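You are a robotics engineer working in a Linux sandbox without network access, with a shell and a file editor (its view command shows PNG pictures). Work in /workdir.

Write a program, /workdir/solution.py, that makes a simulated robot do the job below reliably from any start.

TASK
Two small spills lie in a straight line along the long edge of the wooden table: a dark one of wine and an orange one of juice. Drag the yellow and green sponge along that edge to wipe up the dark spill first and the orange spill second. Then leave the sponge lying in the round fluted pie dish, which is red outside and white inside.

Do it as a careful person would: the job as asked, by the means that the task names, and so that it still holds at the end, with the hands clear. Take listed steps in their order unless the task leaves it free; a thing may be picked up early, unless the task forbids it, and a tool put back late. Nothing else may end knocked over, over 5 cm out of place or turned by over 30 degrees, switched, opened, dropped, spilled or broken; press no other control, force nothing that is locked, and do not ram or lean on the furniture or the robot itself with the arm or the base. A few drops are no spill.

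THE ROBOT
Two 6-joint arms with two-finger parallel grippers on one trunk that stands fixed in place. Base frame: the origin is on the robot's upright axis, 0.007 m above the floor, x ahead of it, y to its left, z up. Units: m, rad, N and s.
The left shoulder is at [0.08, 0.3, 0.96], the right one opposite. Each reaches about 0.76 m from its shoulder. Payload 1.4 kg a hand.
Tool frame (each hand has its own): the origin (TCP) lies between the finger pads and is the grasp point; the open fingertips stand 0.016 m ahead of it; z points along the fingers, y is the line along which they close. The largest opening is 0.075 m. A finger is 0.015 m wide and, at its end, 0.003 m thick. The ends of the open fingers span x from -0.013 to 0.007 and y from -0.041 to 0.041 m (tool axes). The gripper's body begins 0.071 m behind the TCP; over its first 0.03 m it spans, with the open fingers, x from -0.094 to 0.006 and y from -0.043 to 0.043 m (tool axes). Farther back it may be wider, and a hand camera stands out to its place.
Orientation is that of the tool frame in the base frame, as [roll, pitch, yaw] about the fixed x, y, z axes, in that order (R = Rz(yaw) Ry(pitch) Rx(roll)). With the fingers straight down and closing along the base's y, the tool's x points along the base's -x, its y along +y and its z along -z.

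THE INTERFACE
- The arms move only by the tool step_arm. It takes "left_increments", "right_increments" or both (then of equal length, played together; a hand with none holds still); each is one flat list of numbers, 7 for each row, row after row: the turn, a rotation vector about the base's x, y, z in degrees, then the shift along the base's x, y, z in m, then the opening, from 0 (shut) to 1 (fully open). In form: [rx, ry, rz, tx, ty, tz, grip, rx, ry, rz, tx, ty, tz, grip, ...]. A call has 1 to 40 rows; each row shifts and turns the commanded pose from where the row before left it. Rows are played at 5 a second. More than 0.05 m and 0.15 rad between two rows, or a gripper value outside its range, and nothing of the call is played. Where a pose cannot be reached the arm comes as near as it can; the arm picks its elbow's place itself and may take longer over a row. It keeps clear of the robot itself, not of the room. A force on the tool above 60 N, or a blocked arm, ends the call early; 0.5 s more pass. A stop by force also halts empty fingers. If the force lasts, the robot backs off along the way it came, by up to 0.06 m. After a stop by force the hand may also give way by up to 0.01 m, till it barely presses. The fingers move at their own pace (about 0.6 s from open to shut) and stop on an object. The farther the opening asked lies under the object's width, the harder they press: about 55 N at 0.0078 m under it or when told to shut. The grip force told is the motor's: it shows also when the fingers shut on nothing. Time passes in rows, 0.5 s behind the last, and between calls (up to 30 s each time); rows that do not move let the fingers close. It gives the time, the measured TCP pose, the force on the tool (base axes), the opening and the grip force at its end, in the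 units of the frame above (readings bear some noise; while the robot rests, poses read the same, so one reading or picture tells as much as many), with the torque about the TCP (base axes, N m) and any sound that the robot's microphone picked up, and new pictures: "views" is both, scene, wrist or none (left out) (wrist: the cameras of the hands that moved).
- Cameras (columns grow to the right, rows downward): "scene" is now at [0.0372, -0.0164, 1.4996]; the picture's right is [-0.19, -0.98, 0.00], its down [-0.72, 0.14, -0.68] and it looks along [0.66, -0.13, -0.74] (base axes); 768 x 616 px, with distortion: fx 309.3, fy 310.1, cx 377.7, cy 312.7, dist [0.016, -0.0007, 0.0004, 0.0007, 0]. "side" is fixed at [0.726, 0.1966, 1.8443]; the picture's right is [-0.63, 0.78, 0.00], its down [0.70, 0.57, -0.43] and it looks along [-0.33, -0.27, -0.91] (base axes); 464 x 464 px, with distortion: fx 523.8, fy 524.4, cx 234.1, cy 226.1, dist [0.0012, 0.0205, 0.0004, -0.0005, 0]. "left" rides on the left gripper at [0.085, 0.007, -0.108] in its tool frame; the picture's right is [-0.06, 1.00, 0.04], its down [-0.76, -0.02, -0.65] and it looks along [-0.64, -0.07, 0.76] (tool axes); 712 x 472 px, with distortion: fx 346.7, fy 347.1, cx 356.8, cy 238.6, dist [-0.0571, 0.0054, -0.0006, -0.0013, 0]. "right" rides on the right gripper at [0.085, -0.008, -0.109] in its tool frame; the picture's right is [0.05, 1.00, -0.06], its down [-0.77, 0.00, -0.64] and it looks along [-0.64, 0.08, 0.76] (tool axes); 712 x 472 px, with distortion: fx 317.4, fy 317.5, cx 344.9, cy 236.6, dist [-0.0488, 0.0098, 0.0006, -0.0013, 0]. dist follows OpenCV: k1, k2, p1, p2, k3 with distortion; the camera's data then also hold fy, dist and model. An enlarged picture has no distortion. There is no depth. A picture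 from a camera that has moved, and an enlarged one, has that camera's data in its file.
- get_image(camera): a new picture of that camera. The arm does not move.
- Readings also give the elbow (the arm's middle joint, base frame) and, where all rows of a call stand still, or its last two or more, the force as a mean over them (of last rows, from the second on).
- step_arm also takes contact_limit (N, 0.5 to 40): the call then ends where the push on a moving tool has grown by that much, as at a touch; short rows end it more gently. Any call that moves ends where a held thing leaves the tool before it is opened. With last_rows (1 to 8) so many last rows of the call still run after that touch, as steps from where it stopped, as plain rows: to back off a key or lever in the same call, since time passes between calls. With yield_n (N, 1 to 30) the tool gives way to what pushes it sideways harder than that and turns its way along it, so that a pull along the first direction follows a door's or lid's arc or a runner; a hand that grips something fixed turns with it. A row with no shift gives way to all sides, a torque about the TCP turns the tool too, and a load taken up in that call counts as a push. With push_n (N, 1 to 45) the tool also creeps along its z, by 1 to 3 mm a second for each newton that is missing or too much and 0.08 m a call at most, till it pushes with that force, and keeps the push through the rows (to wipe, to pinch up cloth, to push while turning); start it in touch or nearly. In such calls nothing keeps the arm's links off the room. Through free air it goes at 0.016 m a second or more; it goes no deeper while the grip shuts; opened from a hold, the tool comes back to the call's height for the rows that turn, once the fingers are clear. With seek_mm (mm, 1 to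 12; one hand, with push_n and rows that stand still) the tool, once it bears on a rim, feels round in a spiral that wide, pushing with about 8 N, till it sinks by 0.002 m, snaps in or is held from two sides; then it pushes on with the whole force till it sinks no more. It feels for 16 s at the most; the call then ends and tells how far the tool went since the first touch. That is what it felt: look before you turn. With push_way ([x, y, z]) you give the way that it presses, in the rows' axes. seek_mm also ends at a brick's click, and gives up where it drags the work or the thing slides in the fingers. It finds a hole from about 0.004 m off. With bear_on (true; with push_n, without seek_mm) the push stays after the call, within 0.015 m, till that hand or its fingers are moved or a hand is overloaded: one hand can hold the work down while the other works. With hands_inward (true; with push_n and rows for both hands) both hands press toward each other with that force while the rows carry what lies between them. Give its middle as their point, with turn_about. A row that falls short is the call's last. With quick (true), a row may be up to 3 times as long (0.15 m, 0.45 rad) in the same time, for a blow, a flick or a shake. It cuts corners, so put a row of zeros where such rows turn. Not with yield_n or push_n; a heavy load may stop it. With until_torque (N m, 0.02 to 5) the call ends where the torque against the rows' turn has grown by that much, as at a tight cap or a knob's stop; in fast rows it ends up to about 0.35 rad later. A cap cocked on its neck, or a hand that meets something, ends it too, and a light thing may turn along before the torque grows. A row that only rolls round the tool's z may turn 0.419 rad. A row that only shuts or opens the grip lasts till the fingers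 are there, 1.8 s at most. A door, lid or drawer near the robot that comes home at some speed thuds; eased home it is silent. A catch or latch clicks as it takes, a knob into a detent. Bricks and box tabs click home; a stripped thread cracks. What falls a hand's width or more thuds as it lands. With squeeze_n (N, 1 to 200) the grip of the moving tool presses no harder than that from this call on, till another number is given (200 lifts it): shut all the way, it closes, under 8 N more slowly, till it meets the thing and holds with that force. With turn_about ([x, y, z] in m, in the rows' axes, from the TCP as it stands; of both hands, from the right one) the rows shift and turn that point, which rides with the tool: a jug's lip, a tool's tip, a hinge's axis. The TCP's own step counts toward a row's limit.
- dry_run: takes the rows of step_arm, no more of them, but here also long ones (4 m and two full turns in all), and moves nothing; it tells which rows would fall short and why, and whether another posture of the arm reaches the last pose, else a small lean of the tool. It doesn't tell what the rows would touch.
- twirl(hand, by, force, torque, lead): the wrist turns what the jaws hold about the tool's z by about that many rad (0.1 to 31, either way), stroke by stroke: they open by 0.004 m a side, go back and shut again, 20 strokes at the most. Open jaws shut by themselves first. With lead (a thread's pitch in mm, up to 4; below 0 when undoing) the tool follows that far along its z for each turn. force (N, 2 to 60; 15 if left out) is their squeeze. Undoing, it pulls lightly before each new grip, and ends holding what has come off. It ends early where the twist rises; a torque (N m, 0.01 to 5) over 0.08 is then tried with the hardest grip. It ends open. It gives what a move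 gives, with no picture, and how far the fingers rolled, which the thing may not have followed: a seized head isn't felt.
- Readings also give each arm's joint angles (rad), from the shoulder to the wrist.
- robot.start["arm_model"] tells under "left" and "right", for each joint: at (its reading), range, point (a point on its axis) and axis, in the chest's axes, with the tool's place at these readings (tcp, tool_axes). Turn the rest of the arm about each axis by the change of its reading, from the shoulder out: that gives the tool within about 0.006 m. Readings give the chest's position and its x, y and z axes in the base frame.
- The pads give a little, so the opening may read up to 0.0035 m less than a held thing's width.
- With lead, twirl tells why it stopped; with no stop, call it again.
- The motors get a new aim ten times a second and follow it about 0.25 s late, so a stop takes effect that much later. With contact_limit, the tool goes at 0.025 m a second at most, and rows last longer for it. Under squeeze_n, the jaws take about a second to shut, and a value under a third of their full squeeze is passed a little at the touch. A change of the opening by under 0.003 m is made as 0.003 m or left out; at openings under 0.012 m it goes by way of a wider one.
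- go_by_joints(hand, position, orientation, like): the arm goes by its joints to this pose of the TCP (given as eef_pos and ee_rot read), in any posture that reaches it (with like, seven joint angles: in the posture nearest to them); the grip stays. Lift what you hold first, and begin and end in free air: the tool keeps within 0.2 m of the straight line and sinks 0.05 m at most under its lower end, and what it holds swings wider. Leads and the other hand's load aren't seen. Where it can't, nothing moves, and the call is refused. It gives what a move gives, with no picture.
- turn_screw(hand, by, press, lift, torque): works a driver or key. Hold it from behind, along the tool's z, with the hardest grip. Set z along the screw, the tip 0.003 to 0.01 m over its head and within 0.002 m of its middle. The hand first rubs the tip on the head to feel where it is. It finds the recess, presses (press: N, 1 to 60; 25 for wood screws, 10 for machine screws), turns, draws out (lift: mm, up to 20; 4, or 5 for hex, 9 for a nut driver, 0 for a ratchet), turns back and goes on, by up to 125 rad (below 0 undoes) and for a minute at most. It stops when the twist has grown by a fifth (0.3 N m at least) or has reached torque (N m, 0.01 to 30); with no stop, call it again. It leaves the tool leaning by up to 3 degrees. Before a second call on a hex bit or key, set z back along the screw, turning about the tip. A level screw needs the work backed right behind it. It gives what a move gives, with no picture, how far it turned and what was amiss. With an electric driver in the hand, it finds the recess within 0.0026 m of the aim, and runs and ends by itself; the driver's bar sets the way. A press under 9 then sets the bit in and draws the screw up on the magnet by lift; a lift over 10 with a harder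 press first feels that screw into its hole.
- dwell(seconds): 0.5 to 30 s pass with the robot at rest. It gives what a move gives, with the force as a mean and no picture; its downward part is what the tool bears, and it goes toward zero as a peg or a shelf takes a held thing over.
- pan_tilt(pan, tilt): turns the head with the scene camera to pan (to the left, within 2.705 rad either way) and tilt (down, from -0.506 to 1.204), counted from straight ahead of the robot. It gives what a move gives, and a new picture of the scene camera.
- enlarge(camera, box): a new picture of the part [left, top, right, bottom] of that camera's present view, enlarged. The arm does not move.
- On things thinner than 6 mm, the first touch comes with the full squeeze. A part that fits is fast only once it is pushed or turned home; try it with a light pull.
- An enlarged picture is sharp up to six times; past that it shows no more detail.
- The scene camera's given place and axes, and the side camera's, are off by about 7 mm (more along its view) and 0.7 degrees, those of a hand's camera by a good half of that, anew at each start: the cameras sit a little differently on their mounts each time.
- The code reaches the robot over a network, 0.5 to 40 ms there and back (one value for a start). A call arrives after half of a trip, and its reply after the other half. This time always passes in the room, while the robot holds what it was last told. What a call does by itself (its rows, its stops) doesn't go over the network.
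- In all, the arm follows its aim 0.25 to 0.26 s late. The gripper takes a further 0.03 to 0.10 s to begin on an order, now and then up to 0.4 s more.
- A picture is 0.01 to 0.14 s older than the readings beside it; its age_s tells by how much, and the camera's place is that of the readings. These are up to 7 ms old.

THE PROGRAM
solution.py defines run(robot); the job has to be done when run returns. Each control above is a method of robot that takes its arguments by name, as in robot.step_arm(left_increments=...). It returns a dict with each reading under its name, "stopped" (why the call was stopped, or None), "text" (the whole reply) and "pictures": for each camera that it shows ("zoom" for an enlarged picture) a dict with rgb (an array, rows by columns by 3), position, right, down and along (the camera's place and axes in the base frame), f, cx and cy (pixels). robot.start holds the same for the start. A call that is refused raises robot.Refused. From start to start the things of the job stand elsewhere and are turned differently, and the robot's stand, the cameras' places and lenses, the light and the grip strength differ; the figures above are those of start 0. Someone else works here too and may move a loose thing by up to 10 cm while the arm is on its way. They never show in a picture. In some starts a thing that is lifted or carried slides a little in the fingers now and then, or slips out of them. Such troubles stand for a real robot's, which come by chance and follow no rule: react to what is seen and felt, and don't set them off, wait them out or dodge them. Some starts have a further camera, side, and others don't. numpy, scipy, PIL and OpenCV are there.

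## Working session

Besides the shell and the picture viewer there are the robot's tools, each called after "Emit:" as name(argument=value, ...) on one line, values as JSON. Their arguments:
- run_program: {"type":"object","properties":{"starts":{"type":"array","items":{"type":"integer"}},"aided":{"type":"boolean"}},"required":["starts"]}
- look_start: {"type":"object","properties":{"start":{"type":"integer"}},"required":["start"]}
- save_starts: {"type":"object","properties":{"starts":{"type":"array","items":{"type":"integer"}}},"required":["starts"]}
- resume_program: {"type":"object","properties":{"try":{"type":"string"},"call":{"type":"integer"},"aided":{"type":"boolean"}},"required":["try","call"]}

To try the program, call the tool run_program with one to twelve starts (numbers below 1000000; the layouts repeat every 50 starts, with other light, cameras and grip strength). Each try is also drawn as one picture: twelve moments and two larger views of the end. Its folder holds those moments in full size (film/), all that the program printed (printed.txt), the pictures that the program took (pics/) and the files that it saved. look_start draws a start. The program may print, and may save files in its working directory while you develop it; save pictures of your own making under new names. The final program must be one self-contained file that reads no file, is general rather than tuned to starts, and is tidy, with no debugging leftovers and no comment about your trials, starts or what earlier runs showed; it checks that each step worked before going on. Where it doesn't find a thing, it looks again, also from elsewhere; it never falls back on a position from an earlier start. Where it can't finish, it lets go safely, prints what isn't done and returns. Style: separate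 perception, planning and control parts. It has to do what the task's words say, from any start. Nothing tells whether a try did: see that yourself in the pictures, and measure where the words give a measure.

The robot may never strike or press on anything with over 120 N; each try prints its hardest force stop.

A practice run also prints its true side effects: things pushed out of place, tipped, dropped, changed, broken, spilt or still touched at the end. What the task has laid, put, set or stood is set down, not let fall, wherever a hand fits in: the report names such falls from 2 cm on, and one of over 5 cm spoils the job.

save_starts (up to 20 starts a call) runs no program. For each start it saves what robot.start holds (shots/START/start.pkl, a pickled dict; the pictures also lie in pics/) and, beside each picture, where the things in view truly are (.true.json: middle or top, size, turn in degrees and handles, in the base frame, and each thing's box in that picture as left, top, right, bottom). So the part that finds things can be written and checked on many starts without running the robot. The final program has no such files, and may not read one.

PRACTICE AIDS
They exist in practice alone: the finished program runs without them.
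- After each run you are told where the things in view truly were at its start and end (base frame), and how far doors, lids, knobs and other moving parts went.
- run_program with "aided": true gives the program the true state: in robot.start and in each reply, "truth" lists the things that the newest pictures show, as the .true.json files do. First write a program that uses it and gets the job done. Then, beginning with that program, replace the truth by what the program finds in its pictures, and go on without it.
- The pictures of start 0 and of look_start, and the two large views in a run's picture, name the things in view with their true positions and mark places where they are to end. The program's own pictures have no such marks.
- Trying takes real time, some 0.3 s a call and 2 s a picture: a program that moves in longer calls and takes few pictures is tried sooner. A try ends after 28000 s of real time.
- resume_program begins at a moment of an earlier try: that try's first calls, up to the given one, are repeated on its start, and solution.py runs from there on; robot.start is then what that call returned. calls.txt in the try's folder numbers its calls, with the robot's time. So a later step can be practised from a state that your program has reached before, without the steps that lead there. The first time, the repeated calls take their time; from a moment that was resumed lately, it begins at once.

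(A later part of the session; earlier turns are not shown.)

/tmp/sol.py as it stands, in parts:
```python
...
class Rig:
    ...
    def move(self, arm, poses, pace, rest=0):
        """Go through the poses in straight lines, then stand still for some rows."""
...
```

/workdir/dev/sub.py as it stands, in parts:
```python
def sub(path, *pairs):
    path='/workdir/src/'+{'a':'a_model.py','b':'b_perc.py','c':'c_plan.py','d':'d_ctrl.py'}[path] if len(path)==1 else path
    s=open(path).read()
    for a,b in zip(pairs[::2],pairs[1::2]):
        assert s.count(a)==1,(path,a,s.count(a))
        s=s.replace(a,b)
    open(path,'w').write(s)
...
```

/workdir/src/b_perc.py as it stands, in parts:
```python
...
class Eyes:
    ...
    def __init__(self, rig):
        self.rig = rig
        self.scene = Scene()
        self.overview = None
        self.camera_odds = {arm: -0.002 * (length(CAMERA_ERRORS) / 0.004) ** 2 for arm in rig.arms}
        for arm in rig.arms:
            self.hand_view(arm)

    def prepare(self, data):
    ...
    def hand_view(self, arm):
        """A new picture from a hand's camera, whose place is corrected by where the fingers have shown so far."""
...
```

```bash
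cd /workdir && cat src/c_plan.py
```

```text
# ======================================================================================
# Planning
# ======================================================================================

GRIP_WIDTH = 0.036      # the fingers' gap while they hold the sponge
CARRY = 0.035           # how high the sponge is carried over what lies below it
WIPE_MARGIN = 0.016     # how far the sponge's track reaches beyond a spill
CHANGE = 1.5            # the cost of letting go of the sponge and taking it anew
DRAG, DRAG_EFFORT = 2.0, 8.0   # the cost of a drag under the fingertips, and of each metre of it
BLOCKED = 1000.0        # the cost from which on a pose or a plan is impossible
YAWS = compass(24)
SPOT_SPACING = 0.03
RANDOM = np.random.default_rng(0)


@dataclass(eq=False)
class Grip:
    """The sponge between the fingers, across its width."""
    arm: Arm
    tool: np.ndarray     # the tool's pose in the sponge's frame
    cost: float = 0.0
    opening = FULL_OPENING

    @staticmethod
    def backed_off(tool, share=1.0):
        return shifted(tool, share * (0.025 * UP - 0.05 * tool[..., :3, 2]))

    def sponge_at(self, tool):
        return tool @ np.linalg.inv(self.tool)


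@dataclass(eq=False)
class Pin:
    """The sponge pressed to the table under the shut fingertips."""
    arm: Arm
    tool: np.ndarray
    opening = 0.0

    @staticmethod
    def backed_off(tool, share=1.0):
        return shifted(tool, share * 0.035 * UP)


@dataclass
class Move:
    purpose: str         # "take", "wipe", "place", "set aside", "drag" or "drag over"
    hold: object         # a Grip or a Pin
    route: np.ndarray    # tool poses that lead to where the work begins
    sponges: np.ndarray  # the sponge's poses during the work


def list_grips(arms):
    """Leaning the hand and holding the sponge off-centre both add reach."""
    return [Grip(arm, frame([-np.copysign(offset, lean), 0.0, 0.025], tool_axes(0, lean)), 15 * offset + 0.004 * abs(lean - 15))
            for arm, lean, offset in product(arms, (-30, -15, 0, 15, 25, 35, 42), (0.0, 0.02))]


def list_pins():
    """Tool poses with the fingertips at the origin and the camera to one side, and their costs."""
    azimuth, lean, roll = np.array(list(product(range(-60, 61, 15), (35, 45, 54, 62, 68, 73), (-88, -70, 70, 88)))).T
    axes = tool_axes(azimuth, lean, roll)
    return frame(axes @ (0.003, 0.0, 0.003 - FINGERTIP), axes), 0.05 * np.maximum(lean - 54, 0) + 0.01 * (88 - abs(roll))


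def drag_points(sponges, ways):
    """Where the fingertips press, from the sponge's origin: well behind the middle, or it would tip over."""
    ways = ways / length(ways)[..., None]
    to_edge = 1 / np.abs(np.einsum("...i,...ij", ways, axes_of(sponges)) / (SPONGE / 2)).max(-1, keepdims=True)
    return SPONGE[2] * UP - np.minimum(to_edge - 0.012, 0.028) * ways


def rest_pose(arm):
    """Beside the robot, out of the head camera's view of the table."""
    azimuth = 55 * arm.side
    return frame(arm.base + 0.25 * heading(np.radians(azimuth)) + 0.1 * UP, tool_axes(azimuth, 20))


def first_way_to_rest(arm, tool):
    """Up and in, and only then aside, since nothing is known of the table yet."""
    out = place_of(tool)[:2] - arm.base[:2]
    place = arm.base[:2] + out * min(1.0, 0.25 / length(out))
    return [frame(at_height(place, max(1.02, place_of(tool)[2])), axes_of(tool)), rest_pose(arm)]


def pressing(arm, tool, force):
    """The command under which the soft joints bring the tool to a pose where it exerts a force on the sponge."""
    joints = arm.solve(shifted(tool, 0.0015 * force * UP))[0]
    levers = (place_of(arm.tool(joints + 1e-4 * np.eye(6))) - place_of(arm.tool(joints))) / 1e-4
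    return arm.tool(joints + levers @ force / JOINT_STIFFNESS)


def strain(room):
    """The cost of having only a share of the room that is wanted."""
    share = np.clip(room, 0, 1)
    return 3 * (1 - share) ** 2 / (share + 0.2) + BLOCKED * (room < 0)


def cheapest(costs, count):
    """The indices of the few lowest costs that are possible at all."""
    return [np.unravel_index(i, costs.shape) for i in np.argsort(costs, None)[:count] if costs.flat[i] < BLOCKED]


class Workspace:
    """Judges poses by their reach and their clearance, and finds routes between them."""

    SPONGE_SPHERES = np.array(list(product((-0.033, 0, 0.033), (-0.018, 0.018), [SPONGE[2] / 2])))
    PINS, PIN_COSTS = list_pins()

    def __init__(self, scene, caution=0.0):
        self.scene, self.caution = scene, caution   # caution: further clearance that is wanted

    def room_from_things(self, centres, radii, doubt):
        """The share of the wanted clearance that spheres keep from the dish's wall and from the glasses."""
        dish = self.scene.dish
        x, y, z = np.moveaxis(centres - self.scene.height * UP, -1, 0)
        out = np.sqrt((x - dish.centre[0]) ** 2 + (y - dish.centre[1]) ** 2) - dish.radius + DISH_WALL
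        up_the_wall = np.clip((out * DISH_WALL + z * DISH_HEIGHT) / (DISH_WALL ** 2 + DISH_HEIGHT ** 2), 0, 1)
        gap = np.sqrt((out - up_the_wall * DISH_WALL) ** 2 + (z - up_the_wall * DISH_HEIGHT) ** 2) - radii
        room = gap / (0.018 + doubt)
        above = np.maximum(z - GLASS_HEIGHT, 0)
        for glass in self.scene.glasses:
            beside = np.maximum(np.sqrt((x - glass[0]) ** 2 + (y - glass[1]) ** 2) - GLASS_RADIUS, 0)
            room = np.minimum(room, (np.sqrt(beside ** 2 + above ** 2) - radii - 0.005) / (0.03 + doubt))
        return room.min(-1)

    def arm_cost(self, arm, tools, opening, ground=0.0):
        scene = self.scene
        joints, spare = arm.solve(tools)
        room, reached = spare / 0.02, spare > 0
        centres, radii = arm.spheres(joints[reached], opening)
        # The hand's true tilt is uncertain, so parts far from the TCP need more clearance.
        doubt = self.caution + 0.13 * np.minimum(length(centres[:1] - place_of(tools[reached][:1])[:, None]), 0.16)
        ground = np.maximum(ground, DISH_FLOOR * (length(centres[..., :2] - scene.dish.centre) < scene.dish.radius))
        above = np.maximum(centres[..., 2] - scene.height - ground, 0)
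        beside = np.minimum(scene.table.inside(centres) + 0.03, 0)
        from_table = ((np.sqrt(above ** 2 + beside ** 2) - radii) / (0.003 + doubt)).min(-1)
        room[reached] = np.min([room[reached], from_table, self.room_from_things(centres, radii, doubt)], 0)
        return strain(room) + 0.4 * np.maximum(1 - spare / 0.08, 0) ** 2

    def sponge_cost(self, sponges, spills=()):
        """The sponge stays over the table, off the things on it, and off the given spills."""
        centres, radius = carried(sponges, self.SPONGE_SPHERES), SPONGE[2] / 2
        room = np.minimum(self.room_from_things(centres, radius, 0.0),
                          (self.scene.table.inside(place_of(sponges)) - 0.01) / 0.045)
        for spill in spills:
            room = np.minimum(room, (-spill.area.inside(centres).max(-1) - radius) / 0.025)
        return strain(room)

    def repetition(self, tools):
        """What has been tried before, and has not finished the stage, costs more each time."""
        return sum(1.5 * np.exp(-(travel(tried, tools) / 0.05) ** 2) for tried in self.scene.tried)

    def handling_cost(self, hold, sponges):
        """What it costs to take or to leave the sponge in these poses."""
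        tools = sponges @ hold.tool
        costs = self.arm_cost(hold.arm, tools, hold.opening)
        free = costs < BLOCKED
        costs[free] = np.maximum(costs[free], self.arm_cost(hold.arm, hold.backed_off(tools[free]), hold.opening))
        return costs + self.repetition(tools)

    def pin_costs(self, arm, tracks):
        """What it costs to lead the fingertips along each track of points, with each of the pins."""
        costs = np.zeros((len(tracks), len(self.PINS)))
        for points in np.swapaxes(tracks, 0, 1):
            i, j = np.nonzero(costs < BLOCKED)
            costs[i, j] = np.maximum(costs[i, j], self.arm_cost(arm, shifted(self.PINS[j], points[i]), Pin.opening))
        return costs + self.PIN_COSTS + self.repetition(shifted(self.PINS, tracks[:, :1]))

    def sight_gap(self, arm, tools, point):
        """How far the arm keeps from the head camera's line of sight to a point on the table."""
        centres, radii = arm.spheres(arm.solve(tools)[0], FULL_OPENING)
        sight = at_height(point, self.scene.height) - self.scene.eye
        return (length(np.cross(centres - self.scene.eye, sight)) / length(sight) - radii).min(-1)

    def lookout(self, hold, sponge, count=1500):
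        """A pose well clear of everything, in which both the hand's and the head's camera see the sponge."""
        spins = RANDOM.normal(size=(count, 3)) * RANDOM.uniform(0, 0.5, (count, 1))
        axes = Rotation.from_rotvec(spins).as_matrix() @ axes_of(sponge @ hold.tool)
        sights, distances = RANDOM.uniform((-0.6, -0.3, 1), (-0.3, 0.3, 1), (count, 3)), RANDOM.uniform(0.18, 0.32, count)
        sights = np.einsum("nij,nj->ni", axes, sights * (distances / length(sights))[:, None])
        tools = frame(place_of(sponge) - sights - axes @ CAMERA_IN_TOOL, axes)
        line_of_sight = place_of(sponge) - sights[:, None] * np.linspace(0.3, 0.9, 8)[:, None]
        blocking = np.maximum(1 - self.room_from_things(line_of_sight, 0.01, 0.0), 0)
        hiding = np.maximum(1 - self.sight_gap(hold.arm, tools, place_of(sponge)) / 0.04, 0)
        costs = self.arm_cost(hold.arm, tools, FULL_OPENING, SPONGE[2]) + blocking + hiding + 4 * distances + 0.5 * length(spins)
        return tools[costs.argmin()]

    def detours(self, arm, start, end, grip, count=160):
        """Tool poses scattered about the way between two others."""
        first, last = arm.solve(np.array([start, end]))[0]
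        tools = arm.tool(first + RANDOM.random((count, 1)) * (last - first))
        scatter = np.linspace(0, 1, count)[:, None] * RANDOM.normal(size=(count, 4))
        scatter[:, 2] = np.abs(scatter[:, 2])
        if grip is None:
            return shifted(tools, 0.13 * scatter[:, :3])
        sponges, height = grip.sponge_at(tools), self.scene.height + CARRY + 0.09 * scatter[:, 2]
        return lying(place_of(sponges) + 0.1 * scatter[:, :3], height, yaw_of(sponges) + 0.6 * scatter[:, 3]) @ grip.tool

    def route(self, arm, start, end, opening, grip=None):
        """Tool poses that lead from start to end, empty-handed or with the sponge; None if there is no way."""
        def pose_cost(tools):
            if grip is None:
                return self.arm_cost(arm, tools, opening, SPONGE[2])
            sponges = grip.sponge_at(tools)
            return (self.arm_cost(arm, tools, opening) + self.sponge_cost(sponges, self.scene.spills[1:])
                    + 8 * np.maximum(place_of(sponges)[..., 2] - self.scene.height - CARRY, 0))

        def leg_cost(origins, targets):
            tools = between(origins, targets, 28)
            costs = pose_cost(tools)
            costs = np.where(travel(start, tools) < 0.03, np.minimum(costs, 30), costs)
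            under_way = np.minimum(travel(start, tools), travel(tools, end)) > 0.03
            return (travel(origins, targets) * (1 + 3 * costs.mean(-1)) + 0.2 * (costs * under_way).max(-1)
                    + BLOCKED * (costs.max(-1) >= BLOCKED))

        vias = np.r_[[start, end], self.detours(arm, start, end, grip)]
        first, last = leg_cost(start, vias), leg_cost(vias, end)
        i, j = (np.r_[np.arange(len(vias)), self.random.choice(np.argsort(legs)[:70], 300)] for legs in (first, last))
        totals = first[i] + leg_cost(vias[i], vias[j]) + last[j] + 0.03 * (i > 1)
        best = totals.argmin()
        return np.array([vias[i[best]], vias[j[best]], end]) if totals[best] < BLOCKED else None


def half_extents(yaws):
    """How far the sponge's sole reaches along and across a line, when it is turned against it."""
    return np.moveaxis(carried(lying([0, 0], 0, yaws), sponge_points(margin=-0.004)).max(-2)[..., :2], -1, 0)


class Planner:
    """Chooses the next move, looking ahead through the stages that are left: each spill, then the dish."""

    def __init__(self, scene, grips):
        self.scene, self.grips, self.space = scene, grips, Workspace(scene)
        self.arms = list(dict.fromkeys(grip.arm for grip in grips))
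        along, across = (np.arange(0.06 - half, half - 0.05, SPOT_SPACING) for half in scene.table.half)
        self.centres = scene.table.to_base(np.stack(np.meshgrid(along, across), -1))
        self.spots = lying(self.centres[:, :, None], scene.height, YAWS)
        lines = [spill.area.to_base(spill.wet.centre + np.outer(np.arange(-0.14, 0.14, 0.012), (1, 0))) for spill in scene.spills]
        self.sites = np.concatenate([self.centres.reshape(-1, 2), *lines])
        tops = lying(self.sites, scene.height + SPONGE[2], 0.0)
        tracks = place_of(np.stack([tops, Pin.backed_off(tops)], 1))
        self.site_costs = np.hstack([self.space.pin_costs(arm, tracks) for arm in self.arms]).astype(np.float32)
        self.onward = []   # for each stage: what is still to pay once the sponge is let go at each spot
        self.now = self.later = self.leaving = None
        self.look_ahead()

    def near(self, values, sponges):
        """The values of the spots that are nearest to the given poses."""
        cells = KDTree(self.centres.reshape(-1, 2)).query(place_of(sponges)[..., :2])[1]
        turns = np.round(yaw_of(sponges) / YAWS[1]).astype(int) % values.shape[-1]
        return values.reshape(-1, values.shape[-1])[cells, turns]

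    def pinning(self, tracks):
        """Roughly what it costs to lead the fingertips along tracks of points, with the best arm and pin."""
        return self.site_costs[KDTree(self.sites).query(tracks[..., :2])[1]].max(-2).min(-1)

    def strokes(self, spill):
        """Ways to wipe along the edge in a grip, over a spill and back in a second lane, and their costs."""
        paths, costs = [], []
        styles = ((0.16, WIPE_MARGIN, 0.0), (0.08, WIPE_MARGIN, 0.3), (0.04, WIPE_MARGIN, 1.0), (0.04, 0.004, 2.5))
        for yaw, (run_up, margin, cost) in product(YAWS, styles):
            along, across = half_extents(yaw)
            lane = max(spill.wet.half[1] + margin - across, margin / 2)
            end = max(spill.wet.half[0] - along, -0.01) + 2 * margin + 0.02 * abs(np.sin(2 * yaw))
            corners = np.array([(-run_up, -lane), (end, -lane), (end, lane), (-min(run_up, 0.07), lane)])
            paths.append(lying(spill.area.to_base(spill.wet.centre + corners), self.scene.height, spill.area.yaw + yaw))
            costs.append(cost + 40 * lane)
        return np.array(paths), np.array(costs)

    def drags_over(self, stage, sponges):
        """For each pose, the drag that joins the spills' line and goes over a spill, and its cost."""
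        spill, yaws = self.scene.spills[stage], yaw_of(sponges)
        x, y = np.moveaxis(spill.area.to_local(place_of(sponges)) - spill.wet.centre, -1, 0)
        along, across = half_extents(yaws - spill.area.yaw)
        way, slack = np.where(x < 0, 1, -1), across - spill.wet.half[1] - 0.01
        lane = np.where(slack > 0, np.clip(y, -slack / 2, slack / 2), np.copysign(slack, y))
        run_up = np.maximum(np.abs(x) - spill.wet.half[0], 0.001)
        swerve = np.clip(lane - y, -0.6 * run_up, 0.6 * run_up)
        end = way * (spill.wet.half[0] + along + 0.012)
        corners = np.stack([np.stack([x, x + way * np.minimum(run_up, 3 * np.abs(swerve) + 0.001), end], -1),
                            np.stack([y, y + swerve, y + swerve], -1)], -1)
        paths = lying(spill.area.to_base(spill.wet.centre + corners), self.scene.height, yaws[..., None])
        missed = np.abs(y + swerve - lane) + np.maximum(-slack, 0) + np.maximum(spill.wet.half[0] - np.abs(x), 0)
        return paths, (DRAG + DRAG_EFFORT * np.abs(end - x) + 300 * missed + BLOCKED * (missed > 0.03)
                       + self.space.sponge_cost(paths[..., 1:, :, :], self.scene.spills[stage + 1:]).max(-1))

    def placings(self, arm):
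        """Ways from above the rim down to the dish's floor, and their costs; tilting the sponge adds reach."""
        dish = self.scene.dish
        floor = at_height(dish.centre, self.scene.height + DISH_FLOOR)
        out = at_height(floor - arm.base, 0.0)
        out /= length(out)
        poses, costs = [], []
        offsets = np.arange(0, dish.radius - DISH_WALL - 0.028, 0.01)
        for offset, tilt, gap in product(offsets, np.radians([-16, -8, 0, 12, 24, 36, 48]), (0, 0.012)):
            axes = turn("z", YAWS) @ turn("y", -tilt)
            rise = gap - (sponge_points() @ axes[:, 2].T).min(0)
            fall = rise - SPONGE[2] / 2 * (1 - np.cos(tilt))
            poses.append(frame(floor - offset * out + rise[:, None] * UP, axes))
            costs.append(12 * offset + (fall / 0.01) ** 2)
        way_in = np.outer((1.0, 0.5, 0.0), (DISH_HEIGHT - DISH_FLOOR + CARRY) * UP - DISH_WALL * out)
        return shifted(np.concatenate(poses)[:, None], way_in), np.concatenate(costs)

    def work(self, stage, arm):
        """The ways to do a stage in a grip, and what they cost whatever the grip."""
        spills = self.scene.spills
        paths, costs = self.strokes(spills[stage]) if stage < len(spills) else self.placings(arm)
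        return paths, costs + self.space.sponge_cost(paths, spills[stage + 1:]).max(-1)

    def work_costs(self, stage, grip, work):
        paths, costs = work
        moving = self.space.arm_cost(grip.arm, paths @ grip.tool, GRIP_WIDTH).max(-1)
        if stage < len(self.scene.spills):
            return costs + moving
        return costs + np.maximum(moving, self.space.handling_cost(grip, paths[:, -1]))

    def distance_to(self, stage, sponges):
        places = [spill.area.centre for spill in self.scene.spills] + [self.scene.dish.centre]
        return length(place_of(sponges)[..., :2] - places[stage])

    @staticmethod
    def after_dragging(onward, hindrance):
        """What is to pay from each spot if the sponge is first dragged to a better one."""
        steps = DRAG_EFFORT * SPOT_SPACING * np.hypot(*np.mgrid[-1:2, -1:2])[..., None]
        for _ in range(14):
            onward = np.minimum(onward, 0.3 * hindrance + ndimage.grey_erosion(onward, structure=-steps, mode="nearest"))
        return DRAG + hindrance + onward

    def look_ahead(self):
        """Work back from the last stage. For each grip this gives what the next stage costs (now), what
        those after it cost (later), and what all cost if the sponge is first set down at a spot (leaving)."""
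        spills, spots, space = self.scene.spills, self.spots, self.space
        handling = np.stack([space.handling_cost(grip, spots) for grip in self.grips], -1)
        pinning = self.pinning(self.centres[:, :, None, None])
        best = np.zeros(len(self.grips))
        for stage in reversed(range(len(spills) + 1)):
            works = {arm: self.work(stage, arm) for arm in self.arms}
            self.now, self.later = np.array([self.work_costs(stage, g, works[g.arm]).min() for g in self.grips]), best
            direct = self.now + self.later + self.distance_to(stage, spots)[..., None]
            crowding = space.sponge_cost(spots, spills[stage + 1:]) + BLOCKED * self.scene.dish.covers(spots)
            by_drag = by_change = np.inf
            if stage < len(spills):
                paths, by_drag = self.drags_over(stage, spots)
                touches = drag_points(spots, place_of(paths[..., -1, :, :]) - place_of(spots))[..., None, :]
                by_drag += self.pinning(place_of(paths) + touches) + self.near(self.onward[0], paths[..., -1, :, :])
            for _ in range(4):
                onward = (handling + [grip.cost for grip in self.grips] + np.minimum(direct, by_change)).min(-1)
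                onward = np.minimum(np.minimum(onward, np.roll(onward, len(YAWS) // 2, -1)), by_drag)
                # The sponge never comes to lie quite as planned, so a spot's neighbours count too.
                around = ndimage.uniform_filter(np.minimum(onward, onward.min() + 6), 3, mode=("nearest", "nearest", "wrap"))
                onward = CHANGE + crowding + np.maximum(onward, (onward + around) / 2)
                self.leaving = handling + (onward + space.sponge_cost(spots, spills[stage:]))[..., None]
                by_change = self.leaving.min((0, 1, 2)) + 0.2
                by_drag = np.minimum(by_drag, self.after_dragging(onward, pinning + crowding))
            self.onward.insert(0, onward)
            best = np.minimum(self.now + self.later, by_change)

    def grip_choices(self):
        """The cheapest ways to grip the sponge where it lies, each with its cost."""
        sponges = self.scene.sponge @ lying([0, 0], 0, compass(2))
        to_spots = np.array([travel(sponge, self.spots) for sponge in sponges])
        costs = np.array([grip.cost + self.space.handling_cost(grip, sponges)
                          + np.minimum(self.now[i] + self.later[i] + self.distance_to(0, sponges),
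                                       (self.leaving[..., i] + to_spots).min((1, 2, 3)))
                          for i, grip in enumerate(self.grips)])
        return [(costs[i, side], Move("take", self.grips[i], None, sponges[[side]])) for i, side in cheapest(costs, 5)]

    def drag_choices(self):
        """The cheapest ways to drag the sponge from where it lies, to a better spot or over the spill."""
        sponge, spills = self.scene.sponge, self.scene.spills
        ends = lying(self.centres[length(self.centres - place_of(sponge)[:2]) > 0.025], self.scene.height, yaw_of(sponge))
        paths = np.stack([np.broadcast_to(sponge, ends.shape), between(sponge, ends, 2)[:, 0], ends], 1)
        costs = (DRAG + DRAG_EFFORT * travel(sponge, ends) + self.near(self.onward[0], ends)
                 + self.space.sponge_cost(between(sponge, ends, 8), spills[1:])[:, 1:].max(-1))
        if spills:
            path, cost = self.drags_over(0, sponge[None])
            cost += self.space.sponge_cost(between(sponge, path[:, 1], 6), spills[1:])[:, 1:].max()
            paths, costs = np.r_[paths, path], np.r_[costs, cost + self.near(self.onward[1], path[:, -1]) - 0.5]
        best = np.argsort(costs)[:50]
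        touches = drag_points(sponge, place_of(paths[best, -1]) - place_of(sponge))
        places = place_of(np.concatenate([paths[best, :1], *(between(paths[best, i], paths[best, i + 1], 5) for i in (0, 1)),
                                          Pin.backed_off(paths[best, ::2])], 1))
        costs = costs[best, None] + [self.space.pin_costs(arm, places + touches[:, None]) for arm in self.arms]
        return [(costs[side, i, j],
                 Move("drag" if best[i] < len(ends) else "drag over",
                      Pin(self.arms[side], np.linalg.inv(sponge) @ shifted(self.space.PINS[j], place_of(sponge) + touches[i])),
                      None, paths[best[i]]))
                for side, i, j in cheapest(costs, 4)]

    def begin(self):
        """The next move of an empty hand; its route ends where the hand looks at the sponge."""
        for _, move in sorted(self.grip_choices() + self.drag_choices(), key=lambda choice: choice[0]):
            arm = move.hold.arm
            wary = Workspace(self.scene, caution=0.015 if arm.calibrated else 0.03)
            move.route = wary.route(arm, rest_pose(arm), wary.lookout(move.hold, move.sponges[0]), FULL_OPENING)
            if move.route is not None:
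                return move
        raise Setback("no hand can get to the sponge and go on with it")

    def proceed(self, grip, tool):
        """The next move with the sponge in hand: the next stage, or to a spot where another hold takes over."""
        index, work = self.grips.index(grip), self.work(0, grip.arm)
        paths = [*work[0], *self.spots.reshape(-1, 1, 4, 4)]
        costs = np.r_[self.work_costs(0, grip, work) + self.later[index] - 0.5, self.leaving[..., index].ravel()]
        starts = np.array([path[0] for path in paths])
        starts[:, 2, 3] = np.maximum(starts[:, 2, 3], self.scene.height + CARRY)
        starts = starts @ grip.tool
        way = travel(tool, starts)
        # Where no route leads to the best choices, nearer ones are tried.
        for (i,) in dict.fromkeys(choice for weight in (1, 3, 8) for choice in cheapest(costs + weight * way, 4)):
            route = self.space.route(grip.arm, tool, starts[i], GRIP_WIDTH, grip)
            if route is not None:
                purpose = "set aside" if i >= len(work[0]) else "wipe" if self.scene.spills else "place"
                return Move(purpose, grip, route, paths[i])
        raise Setback("there is no way on with the sponge")


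def way_out_of_sight(scene, grip, tool):
    """A route that takes arm and sponge out of the head camera's view of the spill that is due."""
    space, area, held = Workspace(scene, caution=0.02), scene.spills[0].area, grip.sponge_at(tool)
    steps = RANDOM.uniform(-1, 1, (3000, 3)) * (0.22, 0.22, 0.7)
    sponges = lying(place_of(held) + steps, scene.height + CARRY, yaw_of(held) + steps[:, 2])
    tools = sponges @ grip.tool
    costs = space.arm_cost(grip.arm, tools, GRIP_WIDTH) + space.sponge_cost(sponges, scene.spills) + 4 * travel(tool, tools)
    costs += strain((space.sight_gap(grip.arm, tools, area.centre) - area.half.max() - 0.035) / 0.03)
    for choice in cheapest(costs + BLOCKED * scene.dish.covers(sponges), 3):
        route = space.route(grip.arm, tool, tools[choice], GRIP_WIDTH, grip)
        if route is not None:
            return route
    return None
```

```bash
cd /workdir && cat src/d_ctrl.py; echo ------; cat dev/trace.py; echo ------; cat dev/p1.py dev/common.py dev/all.sh dev/sub.py
```

```text
# ======================================================================================
# Control
# ======================================================================================

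BRISK, STEADY, SLOW, CREEP = 0.035, 0.022, 0.012, 0.007   # m a row
SET_FORCE, DRAG_FORCE, WIPE_FORCE = 2.0, 2.7, 4.5        # N
SPONGE_FRICTION = 0.8


class Rig:
    """Moves the arms, and keeps their commanded poses and their latest readings."""

    def __init__(self, robot):
        self.robot, self.reply = robot, robot.start
        self.arms = Arm("left", 1.0), Arm("right", -1.0)
        self.command = {arm: self.pose(arm) for arm in self.arms}
        self.opening = {arm: FULL_OPENING for arm in self.arms}

    def pose(self, arm):
        axes = Rotation.from_euler("xyz", self.reply[f"{arm.name}_ee_rot"]).as_matrix()
        return frame(self.reply[f"{arm.name}_eef_pos"] - arm.error, axes)

    def aim(self, arm):
        return shifted(self.command[arm], -arm.error)

    def width(self, arm):
        return self.reply[f"{arm.name}_grip_width"]

    def grips(self, arm):
        return self.reply[f"{arm.name}_grip_force"] > 1.0

    def move(self, arm, poses, pace, rest=0):
        """Go through the poses in straight lines, then stand still for some rows."""
        for _ in range(8):
            aims = [self.aim(arm)]
            for pose in poses:
                shift, spin = difference(aims[-1], pose)
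                count = int(max(length(shift), length(spin) / 4) / pace + 0.99)
                aims.extend(between(aims[-1], pose, count) if count else [])
            poses = self.play(arm, arm.within_reach(np.array(aims + aims[-1:] * rest))[1:])
            if not len(poses):
                return
        raise Setback(f"the {arm.name} arm keeps stopping")

    def play(self, arm, aims):
        """Play a row for each aim; returns those that are left if a mere squashing of the sponge stops the arm."""
        for first in range(0, len(aims), 40):
            part = np.r_[[self.aim(arm)], aims[first:first + 40]]
            shifts, spins = difference(part[:-1], part[1:])
            rows = np.c_[np.degrees(spins), shifts, np.full(len(shifts), self.opening[arm] / FULL_OPENING)]
            self.reply = self.robot.step_arm(**{f"{arm.name}_increments": rows.ravel().tolist()})
            reason = self.reply["stopped"] or ("out of reach" if "out of reach" in self.reply["text"] else None)
            self.command[arm] = shifted(self.pose(arm) if reason else part[-1], arm.error)
            if reason:
                squashed = re.search(r"row (\d+).*held thing left", reason)
                if squashed and self.grips(arm):
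                    return aims[first + int(squashed[1]) - 1:]
                raise Setback(f"the {arm.name} arm stopped: {reason}")
        return []

    def confirm_command(self, arm):
        """At rest the arm stands where it is told to, so a gap means that the command has been lost track of."""
        if travel(self.aim(arm), self.pose(arm)) > 0.01:
            self.command[arm] = shifted(self.pose(arm), arm.error)

    def set_opening(self, arm, opening):
        self.opening[arm] = opening
        self.move(arm, [], SLOW, rest=3)

    def settle_at(self, arm, pose):
        """Go to a pose nearby, correcting the command until the readings agree with it, most closely along
        the line on which the fingers close; returns whether they do."""
        for attempt in range(7):
            error = place_of(pose) - place_of(self.pose(arm))
            if attempt and length(error @ axes_of(pose) / (0.004, 0.0015, 0.004)) < 1:
                break
            step = np.clip(0.7 * error, -0.005, 0.005) if attempt else error
            lead = place_of(self.aim(arm)) + step - place_of(pose)
            self.move(arm, [shifted(pose, np.clip(lead, -0.015, 0.015))], CREEP, rest=1)
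        return length(place_of(pose) - place_of(self.pose(arm))) < 0.007

    def slide(self, arm, tools, force, pace):
        """Press the sponge on the table at the first pose, and pull it through the others."""
        commands = [pressing(arm, tools[0], -force * UP)]
        for start, end in zip(tools, tools[1:]):
            way = place_of(end) - place_of(start)
            push = force * (SPONGE_FRICTION * way / length(way) - UP)
            commands += [pressing(arm, tool, push) for tool in (start, *between(start, end, 1 + int(length(way) / 0.06)))]
        self.move(arm, commands + [pressing(arm, tools[-1], -force / 2 * UP)], pace, rest=1)


# ======================================================================================
# The job
# ======================================================================================

MOST_STEPS, MOST_SETBACKS = 50, 12


class Job:
    def __init__(self, robot):
        self.rig = Rig(robot)
        self.eyes = Eyes(self.rig)
        self.scene = self.eyes.scene
        self.grips = list_grips(self.rig.arms)
        self.hold = None       # the Grip or Pin of the hand that is away from its rest
        self.carrying = False

    def run(self):
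        for arm in self.rig.arms:
            self.rig.move(arm, first_way_to_rest(arm, self.rig.pose(arm)), BRISK)
        setbacks, step = 0, self.advance
        for _ in range(MOST_STEPS):
            try:
                if step():
                    print("The sponge lies in the pie dish.")
                    return
                step = self.advance
            except (Setback, self.rig.robot.Refused) as setback:
                print(f"Setback: {setback}.")
                setbacks, step = setbacks + 1, self.withdraw
                if setbacks == MOST_SETBACKS:
                    break
        self.give_up()

    def advance(self):
        """Do the next step; returns whether the whole job is seen to be done."""
        scene = self.scene
        if self.carrying:
            move = Planner(scene, self.grips).proceed(self.hold, self.rig.aim(self.hold.arm))
        else:
            self.eyes.survey()
            if not scene.spills and scene.dish.holds(scene.sponge):
                return True
            move = Planner(scene, self.grips).begin()
        steps = {"take": self.take, "wipe": self.wipe, "place": self.place, "set aside": self.set_aside,
                 "drag": self.drag, "drag over": self.drag}
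        steps[move.purpose](move)
        return False

    def calibrate(self, expected, tolerance):
        """Tie the hand's readings to the map by where its camera sees the sponge; returns the tool's pose there."""
        seen = self.eyes.measure_sponge(self.hold.arm, expected)
        if seen is None or length(place_of(seen) - place_of(expected)) > tolerance or seen[:, 0] @ expected[:, 0] < 0.975:
            raise Setback("the hand's camera does not show the sponge where it was")
        self.hold.arm.error += place_of(seen) - place_of(expected)
        return frame(place_of(expected), axes_of(seen)) @ self.hold.tool

    def approach(self, move):
        """Bring the hand just above the sponge, looking on the way; returns the tool's pose at the sponge."""
        rig, hold, arm, sponge = self.rig, move.hold, move.hold.arm, move.sponges[0]
        self.hold = hold
        self.scene.tried.append(sponge @ hold.tool)
        rig.move(arm, move.route, BRISK, rest=2)
        if sponge_has_moved(self.eyes.glance(), sponge):
            raise Setback("the sponge has been moved")
        tool = sponge @ hold.tool if arm.calibrated else self.calibrate(sponge, 0.07)
        space = Workspace(self.scene)
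        route = space.route(arm, rig.aim(arm), hold.backed_off(tool), hold.opening)
        if route is None or space.handling_cost(hold, move.sponges).max() >= BLOCKED:
            raise Setback("the hand has no room at the sponge")
        rig.opening[arm], arm.calibrated = hold.opening, False
        rig.move(arm, route, STEADY, rest=1)
        rig.settle_at(arm, hold.backed_off(tool, 0.65))
        tool, arm.calibrated = self.calibrate(sponge, 0.022), True
        return tool

    def take(self, move):
        """A finger that came down on the sponge's edge would flip it, so the last bit is done in small steps."""
        rig, hold, tool = self.rig, move.hold, self.approach(move)
        rig.settle_at(hold.arm, hold.backed_off(tool, 0.45))
        tool = self.calibrate(move.sponges[0], 0.01)
        for share in (0.36, 0.2, 0.0):
            if not rig.settle_at(hold.arm, hold.backed_off(tool, share)):
                raise Setback("the fingers did not get down beside the sponge")
        self.carrying = True
        rig.set_opening(hold.arm, GRIP_WIDTH)
        self.carry([shifted(tool, CARRY * UP)], SLOW)

    def drag(self, move):
        tool = self.approach(move)
        if move.purpose == "drag over":
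            self.scene.spills[0].wipes += 1
        self.rig.slide(move.hold.arm, shifted(tool, place_of(move.sponges) - place_of(move.sponges[0])), DRAG_FORCE, CREEP)
        self.withdraw()

    def carry(self, route, pace=STEADY):
        self.rig.move(self.hold.arm, route, pace)
        if not self.rig.grips(self.hold.arm):
            raise Setback("the sponge is not between the fingers")

    def wipe(self, move):
        spill, tools = self.scene.spills[0], move.sponges @ self.hold.tool
        self.carry(move.route)
        spill.wipes += 1
        self.rig.slide(self.hold.arm, tools, WIPE_FORCE, SLOW)
        self.carry([shifted(tools[-1], CARRY * UP)], SLOW)
        route = way_out_of_sight(self.scene, self.hold, self.rig.aim(self.hold.arm))
        if route is not None:
            self.carry(route)
        if route is None or not self.eyes.update_spills(self.eyes.glance()):
            self.withdraw()

    def place(self, move):
        centre = self.scene.dish.centre
        self.carry(move.route)
        self.eyes.glance()
        if length(self.scene.dish.centre - centre) < 0.012:
            self.withdraw(move.sponges[-1])

    def set_aside(self, move):
        self.carry(move.route)
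        self.withdraw(move.sponges[-1])

    def let_go(self):
        """Open the fingers and back off; foam that clings to a fingertip is set down once more."""
        rig, grip, arm = self.rig, self.hold, self.hold.arm
        rig.set_opening(arm, FULL_OPENING)
        down, pressed = rig.pose(arm), rig.aim(arm)
        for aside in (0.0, 0.006, -0.006, 0.012, -0.012):
            if aside:
                rig.move(arm, [shifted(pressed, aside * axes_of(down)[:, 1])], SLOW, rest=2)
            rig.move(arm, [down, grip.backed_off(down, 1.15)], SLOW, rest=1)
            if not self.eyes.sponge_clings(arm, grip.sponge_at(down), grip.sponge_at(rig.pose(arm))):
                return

    def withdraw(self, sponge=None):
        """Set the sponge down, in the given pose or where it is, let go, and return to rest."""
        rig, hold, scene = self.rig, self.hold, self.scene
        if hold is None:
            return
        arm, carrying, self.carrying = hold.arm, self.carrying, False
        if carrying and rig.grips(arm):
            if sponge is None:
                held = hold.sponge_at(rig.pose(arm))
                sponge = lying(place_of(held), scene.height + DISH_FLOOR * scene.dish.holds(held), yaw_of(held))
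            rig.move(arm, [pressing(arm, sponge @ hold.tool, -SET_FORCE * UP)], SLOW, rest=1)
        if rig.opening[arm] == GRIP_WIDTH:
            self.let_go()
        elif place_of(rig.pose(arm))[2] < scene.height + SPONGE[2] + CARRY:
            rig.move(arm, [shifted(rig.pose(arm), 0.005 * UP), hold.backed_off(rig.pose(arm), 1.2)], SLOW)
        route = Workspace(scene, caution=0.015).route(arm, rig.aim(arm), rest_pose(arm), rig.opening[arm])
        if route is None:
            raise Setback("the hand has no free way back")
        rig.move(arm, route, BRISK)
        rig.confirm_command(arm)
        rig.opening[arm], self.hold = FULL_OPENING, None

    def give_up(self):
        try:
            self.withdraw()
        except (Setback, self.rig.robot.Refused) as setback:
            print(f"Setback: {setback}.")
        spills = [spill.name for spill in self.scene.spills] if self.scene.spills is not None else ["wine", "juice"]
        print("Not done:", ", ".join([f"wiping up the {name} spill" for name in spills] + ["leaving the sponge in the pie dish"]))


def run(robot):
    Job(robot).run()
------


# ---------------- dev only ----------------
def hs(m):
    h=m.hold; T=h.tool if isinstance(h,Grip) else m.sponges[0]@h.tool
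    z=T[:3,2]; lean=np.degrees(np.arccos(-z[2])); az=np.degrees(np.arctan2(z[1],z[0]))
    if isinstance(h,Grip): return f"{h.arm.name[0].upper()}grip{lean*np.sign(z[0]+1e-9):.0f}/{abs(T[0,3])*1000:.0f}"
    r=tool_axes(az,lean).T@T[:3,:3]
    return f"{h.arm.name[0].upper()}pin({az:.0f},{lean:.0f},{np.degrees(np.arctan2(r[1,0],r[0,0])):.0f})"
def run(robot):
    import sys, pickle, time, traceback
    out = sys.stdout
    sys.stdout = open('log.txt', 'w', buffering=1)
    np.set_printoptions(linewidth=200, suppress=True, precision=3)
    brief = []
    def ps(p): return 'None' if p is None else f"({p[0,3]:.3f},{p[1,3]:.3f},{p[2,3]:.3f},{np.degrees(yaw_of(p))%180:.0f})"
    first = {}
    def ts(r):
        o = ''
        for s in r.get('truth', []):
            if s['name']=='sponge':
                c=np.array(s['corners']);e=[c[1]-c[0]+c[2]-c[3],c[2]-c[1]+c[3]-c[0]];L=[np.linalg.norm(x[:2]) for x in e];k=int(np.argmax(L))
                o += f"truth {s['centre']} {np.degrees(np.arctan2(e[k][1],e[k][0]))%180:.0f} top {s['top_z']} "
            elif s['name'] in ('pie dish', 'wine glass'):
                old = first.setdefault(s['name'], [])
                if not any(length(np.array(s['centre']) - c) < 0.002 for c in old): old.append(np.array(s['centre'])); o += f"NEW {s['name']} {s['centre']} "
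        return o
    shots = []
    class R:
        start = robot.start; Refused = robot.Refused
        def __getattr__(s, name):
            def f(**k):
                r = getattr(robot, name)(**k)
                if r.get('stopped'): print('    STOPPED', r['stopped'])
                if 'sound' in r['text'] or 'hear' in r['text']: print('    SOUND', [l for l in r['text'].split('\n') if 'sound' in l or 'hear' in l])
                if r.get('pictures'):
                    print(f'  pic{len(shots)}', name, k.get('camera'), ts(r))
                    shots.append(dict(name=name, pictures=r['pictures'], truth=r.get('truth'), reply={a: b for a, b in job.rig.reply.items() if a != 'pictures'}, errors=[a.error.copy() for a in job.rig.arms],
                        scene=pickle.loads(pickle.dumps(__import__('dataclasses').asdict(job.scene)))))
                return r
            return f
    job = Job(R())
    def wrap(cls, name, before=None, after=None):
        old = getattr(cls, name)
        def f(*a, **k):
            if before: before(*a, **k)
            r = old(*a, **k)
            if after: after(r, *a, **k)
            return r
        setattr(cls, name, f)
    def moved(r, s, arm, *a, **k):
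        d, w = difference(s.aim(arm), s.pose(arm)); q = s.reply; hand = arm.name
        print(f"    t={q['t']:.1f} {hand} at {place_of(s.pose(arm))} err {(d*1000).round()} rot {np.degrees(w).round(1)} F {q[hand+'_force']} w {q[hand+'_grip_width']} {q[hand+'_grip_force']}")
    wrap(Rig, 'move', None, moved)
    def mv(m, *a):
        print(m.purpose, hs(m), *[ps(p) for p in m.sponges], 'via', *[ps(p) for p in m.route])
        brief.append({'take': hs(m), 'drag': hs(m), 'drag over': hs(m)}.get(m.purpose, m.purpose.split()[-1]) + (':' + job.scene.spills[0].name if m.purpose in ('wipe', 'drag over') else ''))
    for n in ('begin', 'proceed'): wrap(Planner, n, None, mv)
    def ms(r, s, h, e):
        shots[-1]['expected'] = e
        print('  measured', ps(r), 'expected', ps(e), 'error so far', h.error)
    wrap(Eyes, 'measure_sponge', None, ms)
    def sp(c): return ' '.join(f"{p.name} {p.area.centre} wet {(p.wet.centre*1000).round()} {(p.wet.half*1000).round()}" for p in c.spills)
    def sv(r, s, *a):
        c = s.scene; print('  scene sponge', ps(c.sponge), 'dish', c.dish.centre, round(c.dish.radius, 3), 'glasses', *c.glasses, sp(c))
    wrap(Eyes, 'survey', None, sv); wrap(Eyes, 'glance', None, sv)
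    wrap(Eyes, 'update_spills', None, lambda r, s, p: print('  spill visible', r, sp(s.scene)))
    wrap(Setback, '__init__', lambda s, t: brief.append('[' + t[:70] + ']'))
    wrap(Job, 'give_up', lambda s, *a: brief.append('GIVE UP'))
    try:
        job.run()
    except Exception:
        print(traceback.format_exc()); brief.append('CRASH ' + traceback.format_exc()[-400:])
    for s in shots:
        for p in s['pictures'].values(): p.pop('rgb')
    pickle.dump(shots, open('shots.pkl', 'wb'))
    print(' '.join(brief)); sys.stdout = out; print(' '.join(brief))
------
from common import *
for n,d in dataset([int(a) for a in sys.argv[1:]]):
    t=truth(d); J=Job(FakeRobot(d)); t0=time.time(); J.eyes.survey(); sc=J.scene
    for arm in J.rig.arms: arm.error+=at_height(t['sponge'][0],t['z'])-place_of(sc.sponge)
    o=f'{n} g{len(sc.glasses)} '; hold=None; k=0
    try:
      for k in range(16):
        P=Planner(sc,J.grips)
        m=P.begin() if hold is None else P.proceed(hold,tool)
        h=m.hold; c=P.space.arm_cost(h.arm,m.sponges@h.tool,GRIP_WIDTH if m.purpose=='wipe' else h.opening).max()
        if hold is None and P.space.route(h.arm,m.route[-1],h.backed_off(m.sponges[0]@h.tool),h.opening) is None: o+=' NOROUTE'
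        if m.purpose=='take': hold=h; tool=shifted(m.sponges[0]@h.tool,CARRY*UP); o+=f'| {hs(m)} {c:.1f}'
        elif m.purpose.startswith('drag'):
            sc.sponge=m.sponges[-1]; o+=f'| {hs(m)} {m.purpose}{ps(sc.sponge)} {c:.1f} '
            if m.purpose=='drag over': sc.spills.pop(0)
        elif m.purpose=='wipe':
            tool=shifted(m.sponges[-1]@h.tool,CARRY*UP); sp=sc.spills[0]
            r=way_out_of_sight(sc,h,tool)
            o+=f" wipe(y{np.degrees(yaw_of(m.sponges[0])-sp.area.yaw)%180:.0f} {sp.area.to_local(place_of(m.sponges[0]))[0]:.2f}) {c:.1f}"; sc.spills.pop(0)
            if r is None: hold=None; sc.sponge=m.sponges[-1]; o+=' letgo '
            else: tool=r[-1]
        elif m.purpose=='set aside': hold=None; sc.sponge=m.sponges[0]; o+=f' aside{ps(sc.sponge)} {c:.1f} '
        else:
            s=m.sponges[-1]; o+=f' place off{length(place_of(s)[:2]-sc.dish.centre):.2f} tilt{np.degrees(np.arccos(s[2,2])):.0f} {c:.1f}'; break
    except Setback as e: o+=' !!! '+str(e)
    print(o.replace(',0.900',''),f'[{(time.time()-t0)/(k+1):.1f}s]',flush=True)
import glob,pickle,json,sys,time
src=''.join(open(f).read() for f in sorted(glob.glob('/workdir/src/*.py')))
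open('/tmp/sol.py','w').write(src); sys.path.insert(0,'/tmp')
from sol import *
import sol
np.set_printoptions(linewidth=200,suppress=True,precision=3)
def mont(ims,cols,w=None,name='/workdir/m.png'):
    if w: ims=[cv2.resize(i,(w,int(i.shape[0]*w/i.shape[1])),interpolation=cv2.INTER_AREA) for i in ims]
    H=max(i.shape[0] for i in ims); W=max(i.shape[1] for i in ims)
    ims=[np.pad(i,((0,H-i.shape[0]),(0,W-i.shape[1]),(0,0))) for i in ims]
    while len(ims)%cols: ims.append(np.zeros_like(ims[0]))
    cv2.imwrite(name,np.vstack([np.hstack(ims[r:r+cols]) for r in range(0,len(ims),cols)])[:,:,::-1])
def label(im,t,s=0.6):
    im=np.ascontiguousarray(im); cv2.putText(im,str(t),(3,int(28*s)),0,s,(0,255,0),1 if s<0.8 else 2); return im
def sps(s):
    c=np.array(s['corners']);e=[c[1]-c[0]+c[2]-c[3],c[2]-c[1]+c[3]-c[0]];L=[np.linalg.norm(x[:2]) for x in e];k=int(np.argmax(L))
    return np.array(s['centre']), np.arctan2(e[k][1],e[k][0])%np.pi
def dataset(only=None):
    for n in sorted(int(f.split('/')[-1][:-4]) for f in glob.glob('/workdir/data/*.pkl')):
        if not only or n in only: yield n,pickle.load(open(f'/workdir/data/{n}.pkl','rb'))
def truth(d):
    t=d['start_truth']; dish=[x for x in t if x['name']=='pie dish'][0]
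    return dict(z=dish['foot_top_z'][0],dish=dish,sponge=sps([x for x in t if x['name']=='sponge'][0]),glasses=np.array([x['centre'][:2] for x in t if x['name']=='wine glass']))
class FakeRobot:
    class Refused(Exception): pass
    def __init__(s,d): s.d=d; s.start=d['scene']
    def get_image(s,camera): return s.d['scene']
    def pan_tilt(s,**k): print('PAN'); return s.d['scene']
    def enlarge(s,**k): return s.d['table']
def hs(m):
    h=m.hold; T=h.tool if isinstance(h,Grip) else m.sponges[0]@h.tool
    z=T[:3,2]; lean=np.degrees(np.arccos(-z[2])); az=np.degrees(np.arctan2(z[1],z[0]))
    if isinstance(h,Grip): return f"{h.arm.name[0].upper()}grip{lean*np.sign(z[0]+1e-9):.0f}/{abs(T[0,3])*1000:.0f}"
    r=tool_axes(az,lean).T@T[:3,:3]
    return f"{h.arm.name[0].upper()}pin({az:.0f},{lean:.0f},{np.degrees(np.arctan2(r[1,0],r[0,0])):.0f})"
def ps(p): return f"({p[0,3]:.3f},{p[1,3]:.3f},{p[2,3]:.3f},{np.degrees(yaw_of(p)):.0f})"
def loadpic(path):
    d=json.load(open(path+'.json')); d['rgb']=cv2.imread(path+'.png')[:,:,::-1].copy(); return d
export OMP_NUM_THREADS=1 OPENBLAS_NUM_THREADS=1
echo "$@" | tr ' ' '\n' | xargs -P 2 -n 2 python p1.py | sort -n
def sub(path, *pairs):
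    path='/workdir/src/'+{'a':'a_model.py','b':'b_perc.py','c':'c_plan.py','d':'d_ctrl.py'}[path] if len(path)==1 else path
    s=open(path).read()
    for a,b in zip(pairs[::2],pairs[1::2]):
        assert s.count(a)==1,(path,a,s.count(a))
        s=s.replace(a,b)
    open(path,'w').write(s)
def cut(path, start, end, new):
    path='/workdir/src/'+{'a':'a_model.py','b':'b_perc.py','c':'c_plan.py','d':'d_ctrl.py'}[path] if len(path)==1 else path
    s=open(path).read(); assert s.count(start)==1,(start,s.count(start))
    i=s.index(start); j=s.index(end,i+1) if end else len(s)
    open(path,'w').write(s[:i]+new+s[j:])
```

```bash
cd /workdir/dev && python - <<'E'
from sub import *
sub('c','self.random.choice','RANDOM.choice')
sub('b','''for arm in rig.arms}
        for arm in rig.arms:
            self.hand_view(arm)
''','''for arm in rig.arms}
''')
sub('d','''        for arm in self.rig.arms:
            self.rig.move(arm, first_way''','''        for arm in self.rig.arms:
            self.eyes.hand_view(arm)
            self.rig.move(arm, first_way''')
sub('/workdir/dev/p1.py',"        if hold is None and P.space.route","        if hold is None: sc.tried.append(m.sponges[0]@h.tool); h.arm.calibrated=True\n        if m.purpose in('wipe','drag over'): sc.tried.clear()\n        if hold is None and P.space.route")
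E
time bash all.sh 0 1 4 6 12 17 24 30 31 56 57 58 74 80 81 18
```

```text
0 g2 | Rgrip42/0 2.9 wipe(y150 -0.16) 0.0 wipe(y150 -0.16) 0.1 place off0.04 tilt12 0.5 [1.6s]
1 g2 | Rgrip42/0 0.2 wipe(y105 -0.16) 0.0 aside(0.450,0.062,15) 0.0 | Lgrip42/0 0.0 wipe(y105 -0.16) 0.0 place off0.04 tilt0 0.1 [1.7s]
4 g2 | Rpin(0,62,88) drag(0.491,-0.060,161) 0.6 | Lgrip42/20 0.0 wipe(y45 -0.08) 0.0 wipe(y45 -0.16) 0.0 place off0.00 tilt0 0.1 [1.6s]
6 g2 | Rpin(60,68,88) drag over(0.651,-0.090,174) 0.6 | Rpin(30,35,-88) drag over(0.652,-0.244,174) 0.3 | Rgrip42/0 0.4 place off0.04 tilt0 0.0 [1.8s]
12 g2 | Lgrip42/0 0.0 aside(0.634,0.093,0) 0.4 | Rpin(60,54,-70) drag over(0.660,-0.067,0) 0.6 | Rpin(30,45,88) drag over(0.664,-0.225,0) 0.1 | Rgrip35/20 0.4 place off0.01 tilt0 0.0 [2.0s]
17 g2 | Rpin(-30,73,88) drag(0.717,-0.046,94) 13.8 | Rpin(0,62,88) drag(0.479,-0.088,94) 1.3 | Lgrip42/20 0.1 wipe(y30 -0.16) 0.1 wipe(y45 -0.16) 0.0 place off0.01 tilt0 0.2 [1.7s]
18 g2  !!! no hand can get to the sponge and go on with it [1.5s]
24 g3 | Rgrip42/0 0.0 aside(0.492,-0.420,-15) 0.1 | Rgrip42/0 0.1 aside(0.465,-0.481,-15) 0.0 | Rgrip25/0 0.0 aside(0.462,-0.421,15) 0.0 | Rgrip25/0 0.0 aside(0.462,-0.421,-15) 0.2 | Rgrip15/20 0.1 aside(0.435,-0.482,-15) 0.0 | Rgrip42/20 0.0 aside(0.462,-0.421,-15) 0.0 | Rpin(-15,35,88) drag(0.492,-0.420,-15) 0.0 | Rpin(30,54,88) drag(0.493,-0.450,-15) 0.0 | Rpin(-30,35,-88) drag(0.492,-0.420,-15) 0.0 | Rpin(-15,54,88) drag(0.493,-0.450,-15) 0.0  [2.1s]
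30 g2 | Lgrip-15/0 0.2 aside(0.380,0.128,90) 0.2 | Lgrip42/20 0.7 aside(0.674,0.214,0) 0.2 | Lpin(-15,54,70) drag over(0.686,0.043,0) 0.6 | Lpin(-45,68,-88) drag(0.697,-0.055,0) 2.1 | Rpin(15,54,70) drag over(0.689,0.038,0) 5.9 | Lpin(-15,54,-88) drag(0.619,0.149,0) 0.2 | Lgrip42/0 0.1 place off0.03 tilt0 0.0 [1.8s]
31 g2 | Lgrip25/0 0.1 aside(0.469,0.193,-15) 0.0 | Lgrip42/20 0.0 wipe(y90 -0.08) 0.3 aside(0.625,0.151,-15) 0.0 | Lpin(-30,54,-88) drag(0.669,0.035,-15) 0.0 | Lpin(-45,62,-88) drag over(0.656,0.142,-15) 0.3 | Lgrip42/20 0.2 place off0.01 tilt0 0.0 [1.8s]
56 g2 | Rpin(60,68,88) drag over(0.654,-0.083,174) 0.6 | Rpin(30,45,88) drag(0.657,-0.161,174) 0.2 | Rgrip42/20 0.1 wipe(y105 -0.08) 1.2 place off0.02 tilt0 0.0 [2.0s]
57 g2 | Rpin(-0,54,88) drag(0.580,-0.058,23) 0.1 | Rgrip42/0 0.1 wipe(y120 -0.16) 0.0 aside(0.519,-0.031,-15) 0.1 | Lgrip42/20 0.0 wipe(y60 -0.16) 0.1 place off0.04 tilt12 0.9 [1.4s]
58 g2 | Rpin(-15,54,-88) drag(0.544,-0.278,116) 0.0 | Rgrip42/0 0.1 wipe(y105 -0.16) 0.1 aside(0.538,-0.036,-15) 0.1 | Lgrip35/20 0.2 wipe(y60 -0.08) 0.3 place off0.05 tilt24 4.9 [1.3s]
74 g2 | Rgrip42/0 0.0 aside(0.499,-0.427,-15) 0.1 | Rgrip42/0 0.1 aside(0.471,-0.488,-15) 0.0 | Rgrip25/0 0.0 aside(0.499,-0.427,15) 0.2 | Rgrip15/20 0.1 aside(0.469,-0.428,-15) 0.0 | Rgrip15/20 0.0 aside(0.441,-0.489,-15) 0.0 | Rgrip42/20 0.0 aside(0.498,-0.397,15) 0.3 | Rgrip42/20 0.3 aside(0.501,-0.487,15) 0.0 | Rgrip42/0 0.0 aside(0.531,-0.486,-15) 0.2  [2.0s]
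80 g2 | Lgrip-15/0 0.4 aside(0.395,0.098,90) 0.2 | Lgrip35/0 0.4 aside(0.626,0.209,0) 0.4 | Lpin(-15,45,88) drag over(0.671,0.037,0) 0.7 | Lpin(-15,54,-88) drag(0.642,0.030,0) 0.1 | Rpin(45,45,-88) drag over(0.682,-0.110,0) 5.4  !!! no hand can get to the sponge and go on with it [1.7s]
81 g2 | Lgrip25/0 0.0 aside(0.467,0.181,-30) 0.0 | Lgrip42/20 0.0 wipe(y90 -0.08) 0.6 aside(0.652,0.142,0) 0.2 | Lpin(-45,62,-88) drag over(0.693,-0.017,0) 1.3 | Lpin(-15,54,-88) drag(0.669,0.264,0) 6.7 | Lgrip42/20 0.1 place off0.01 tilt0 0.0 [1.7s]
real	1m54.355s
user	3m20.335s
sys	0m13.464s
```

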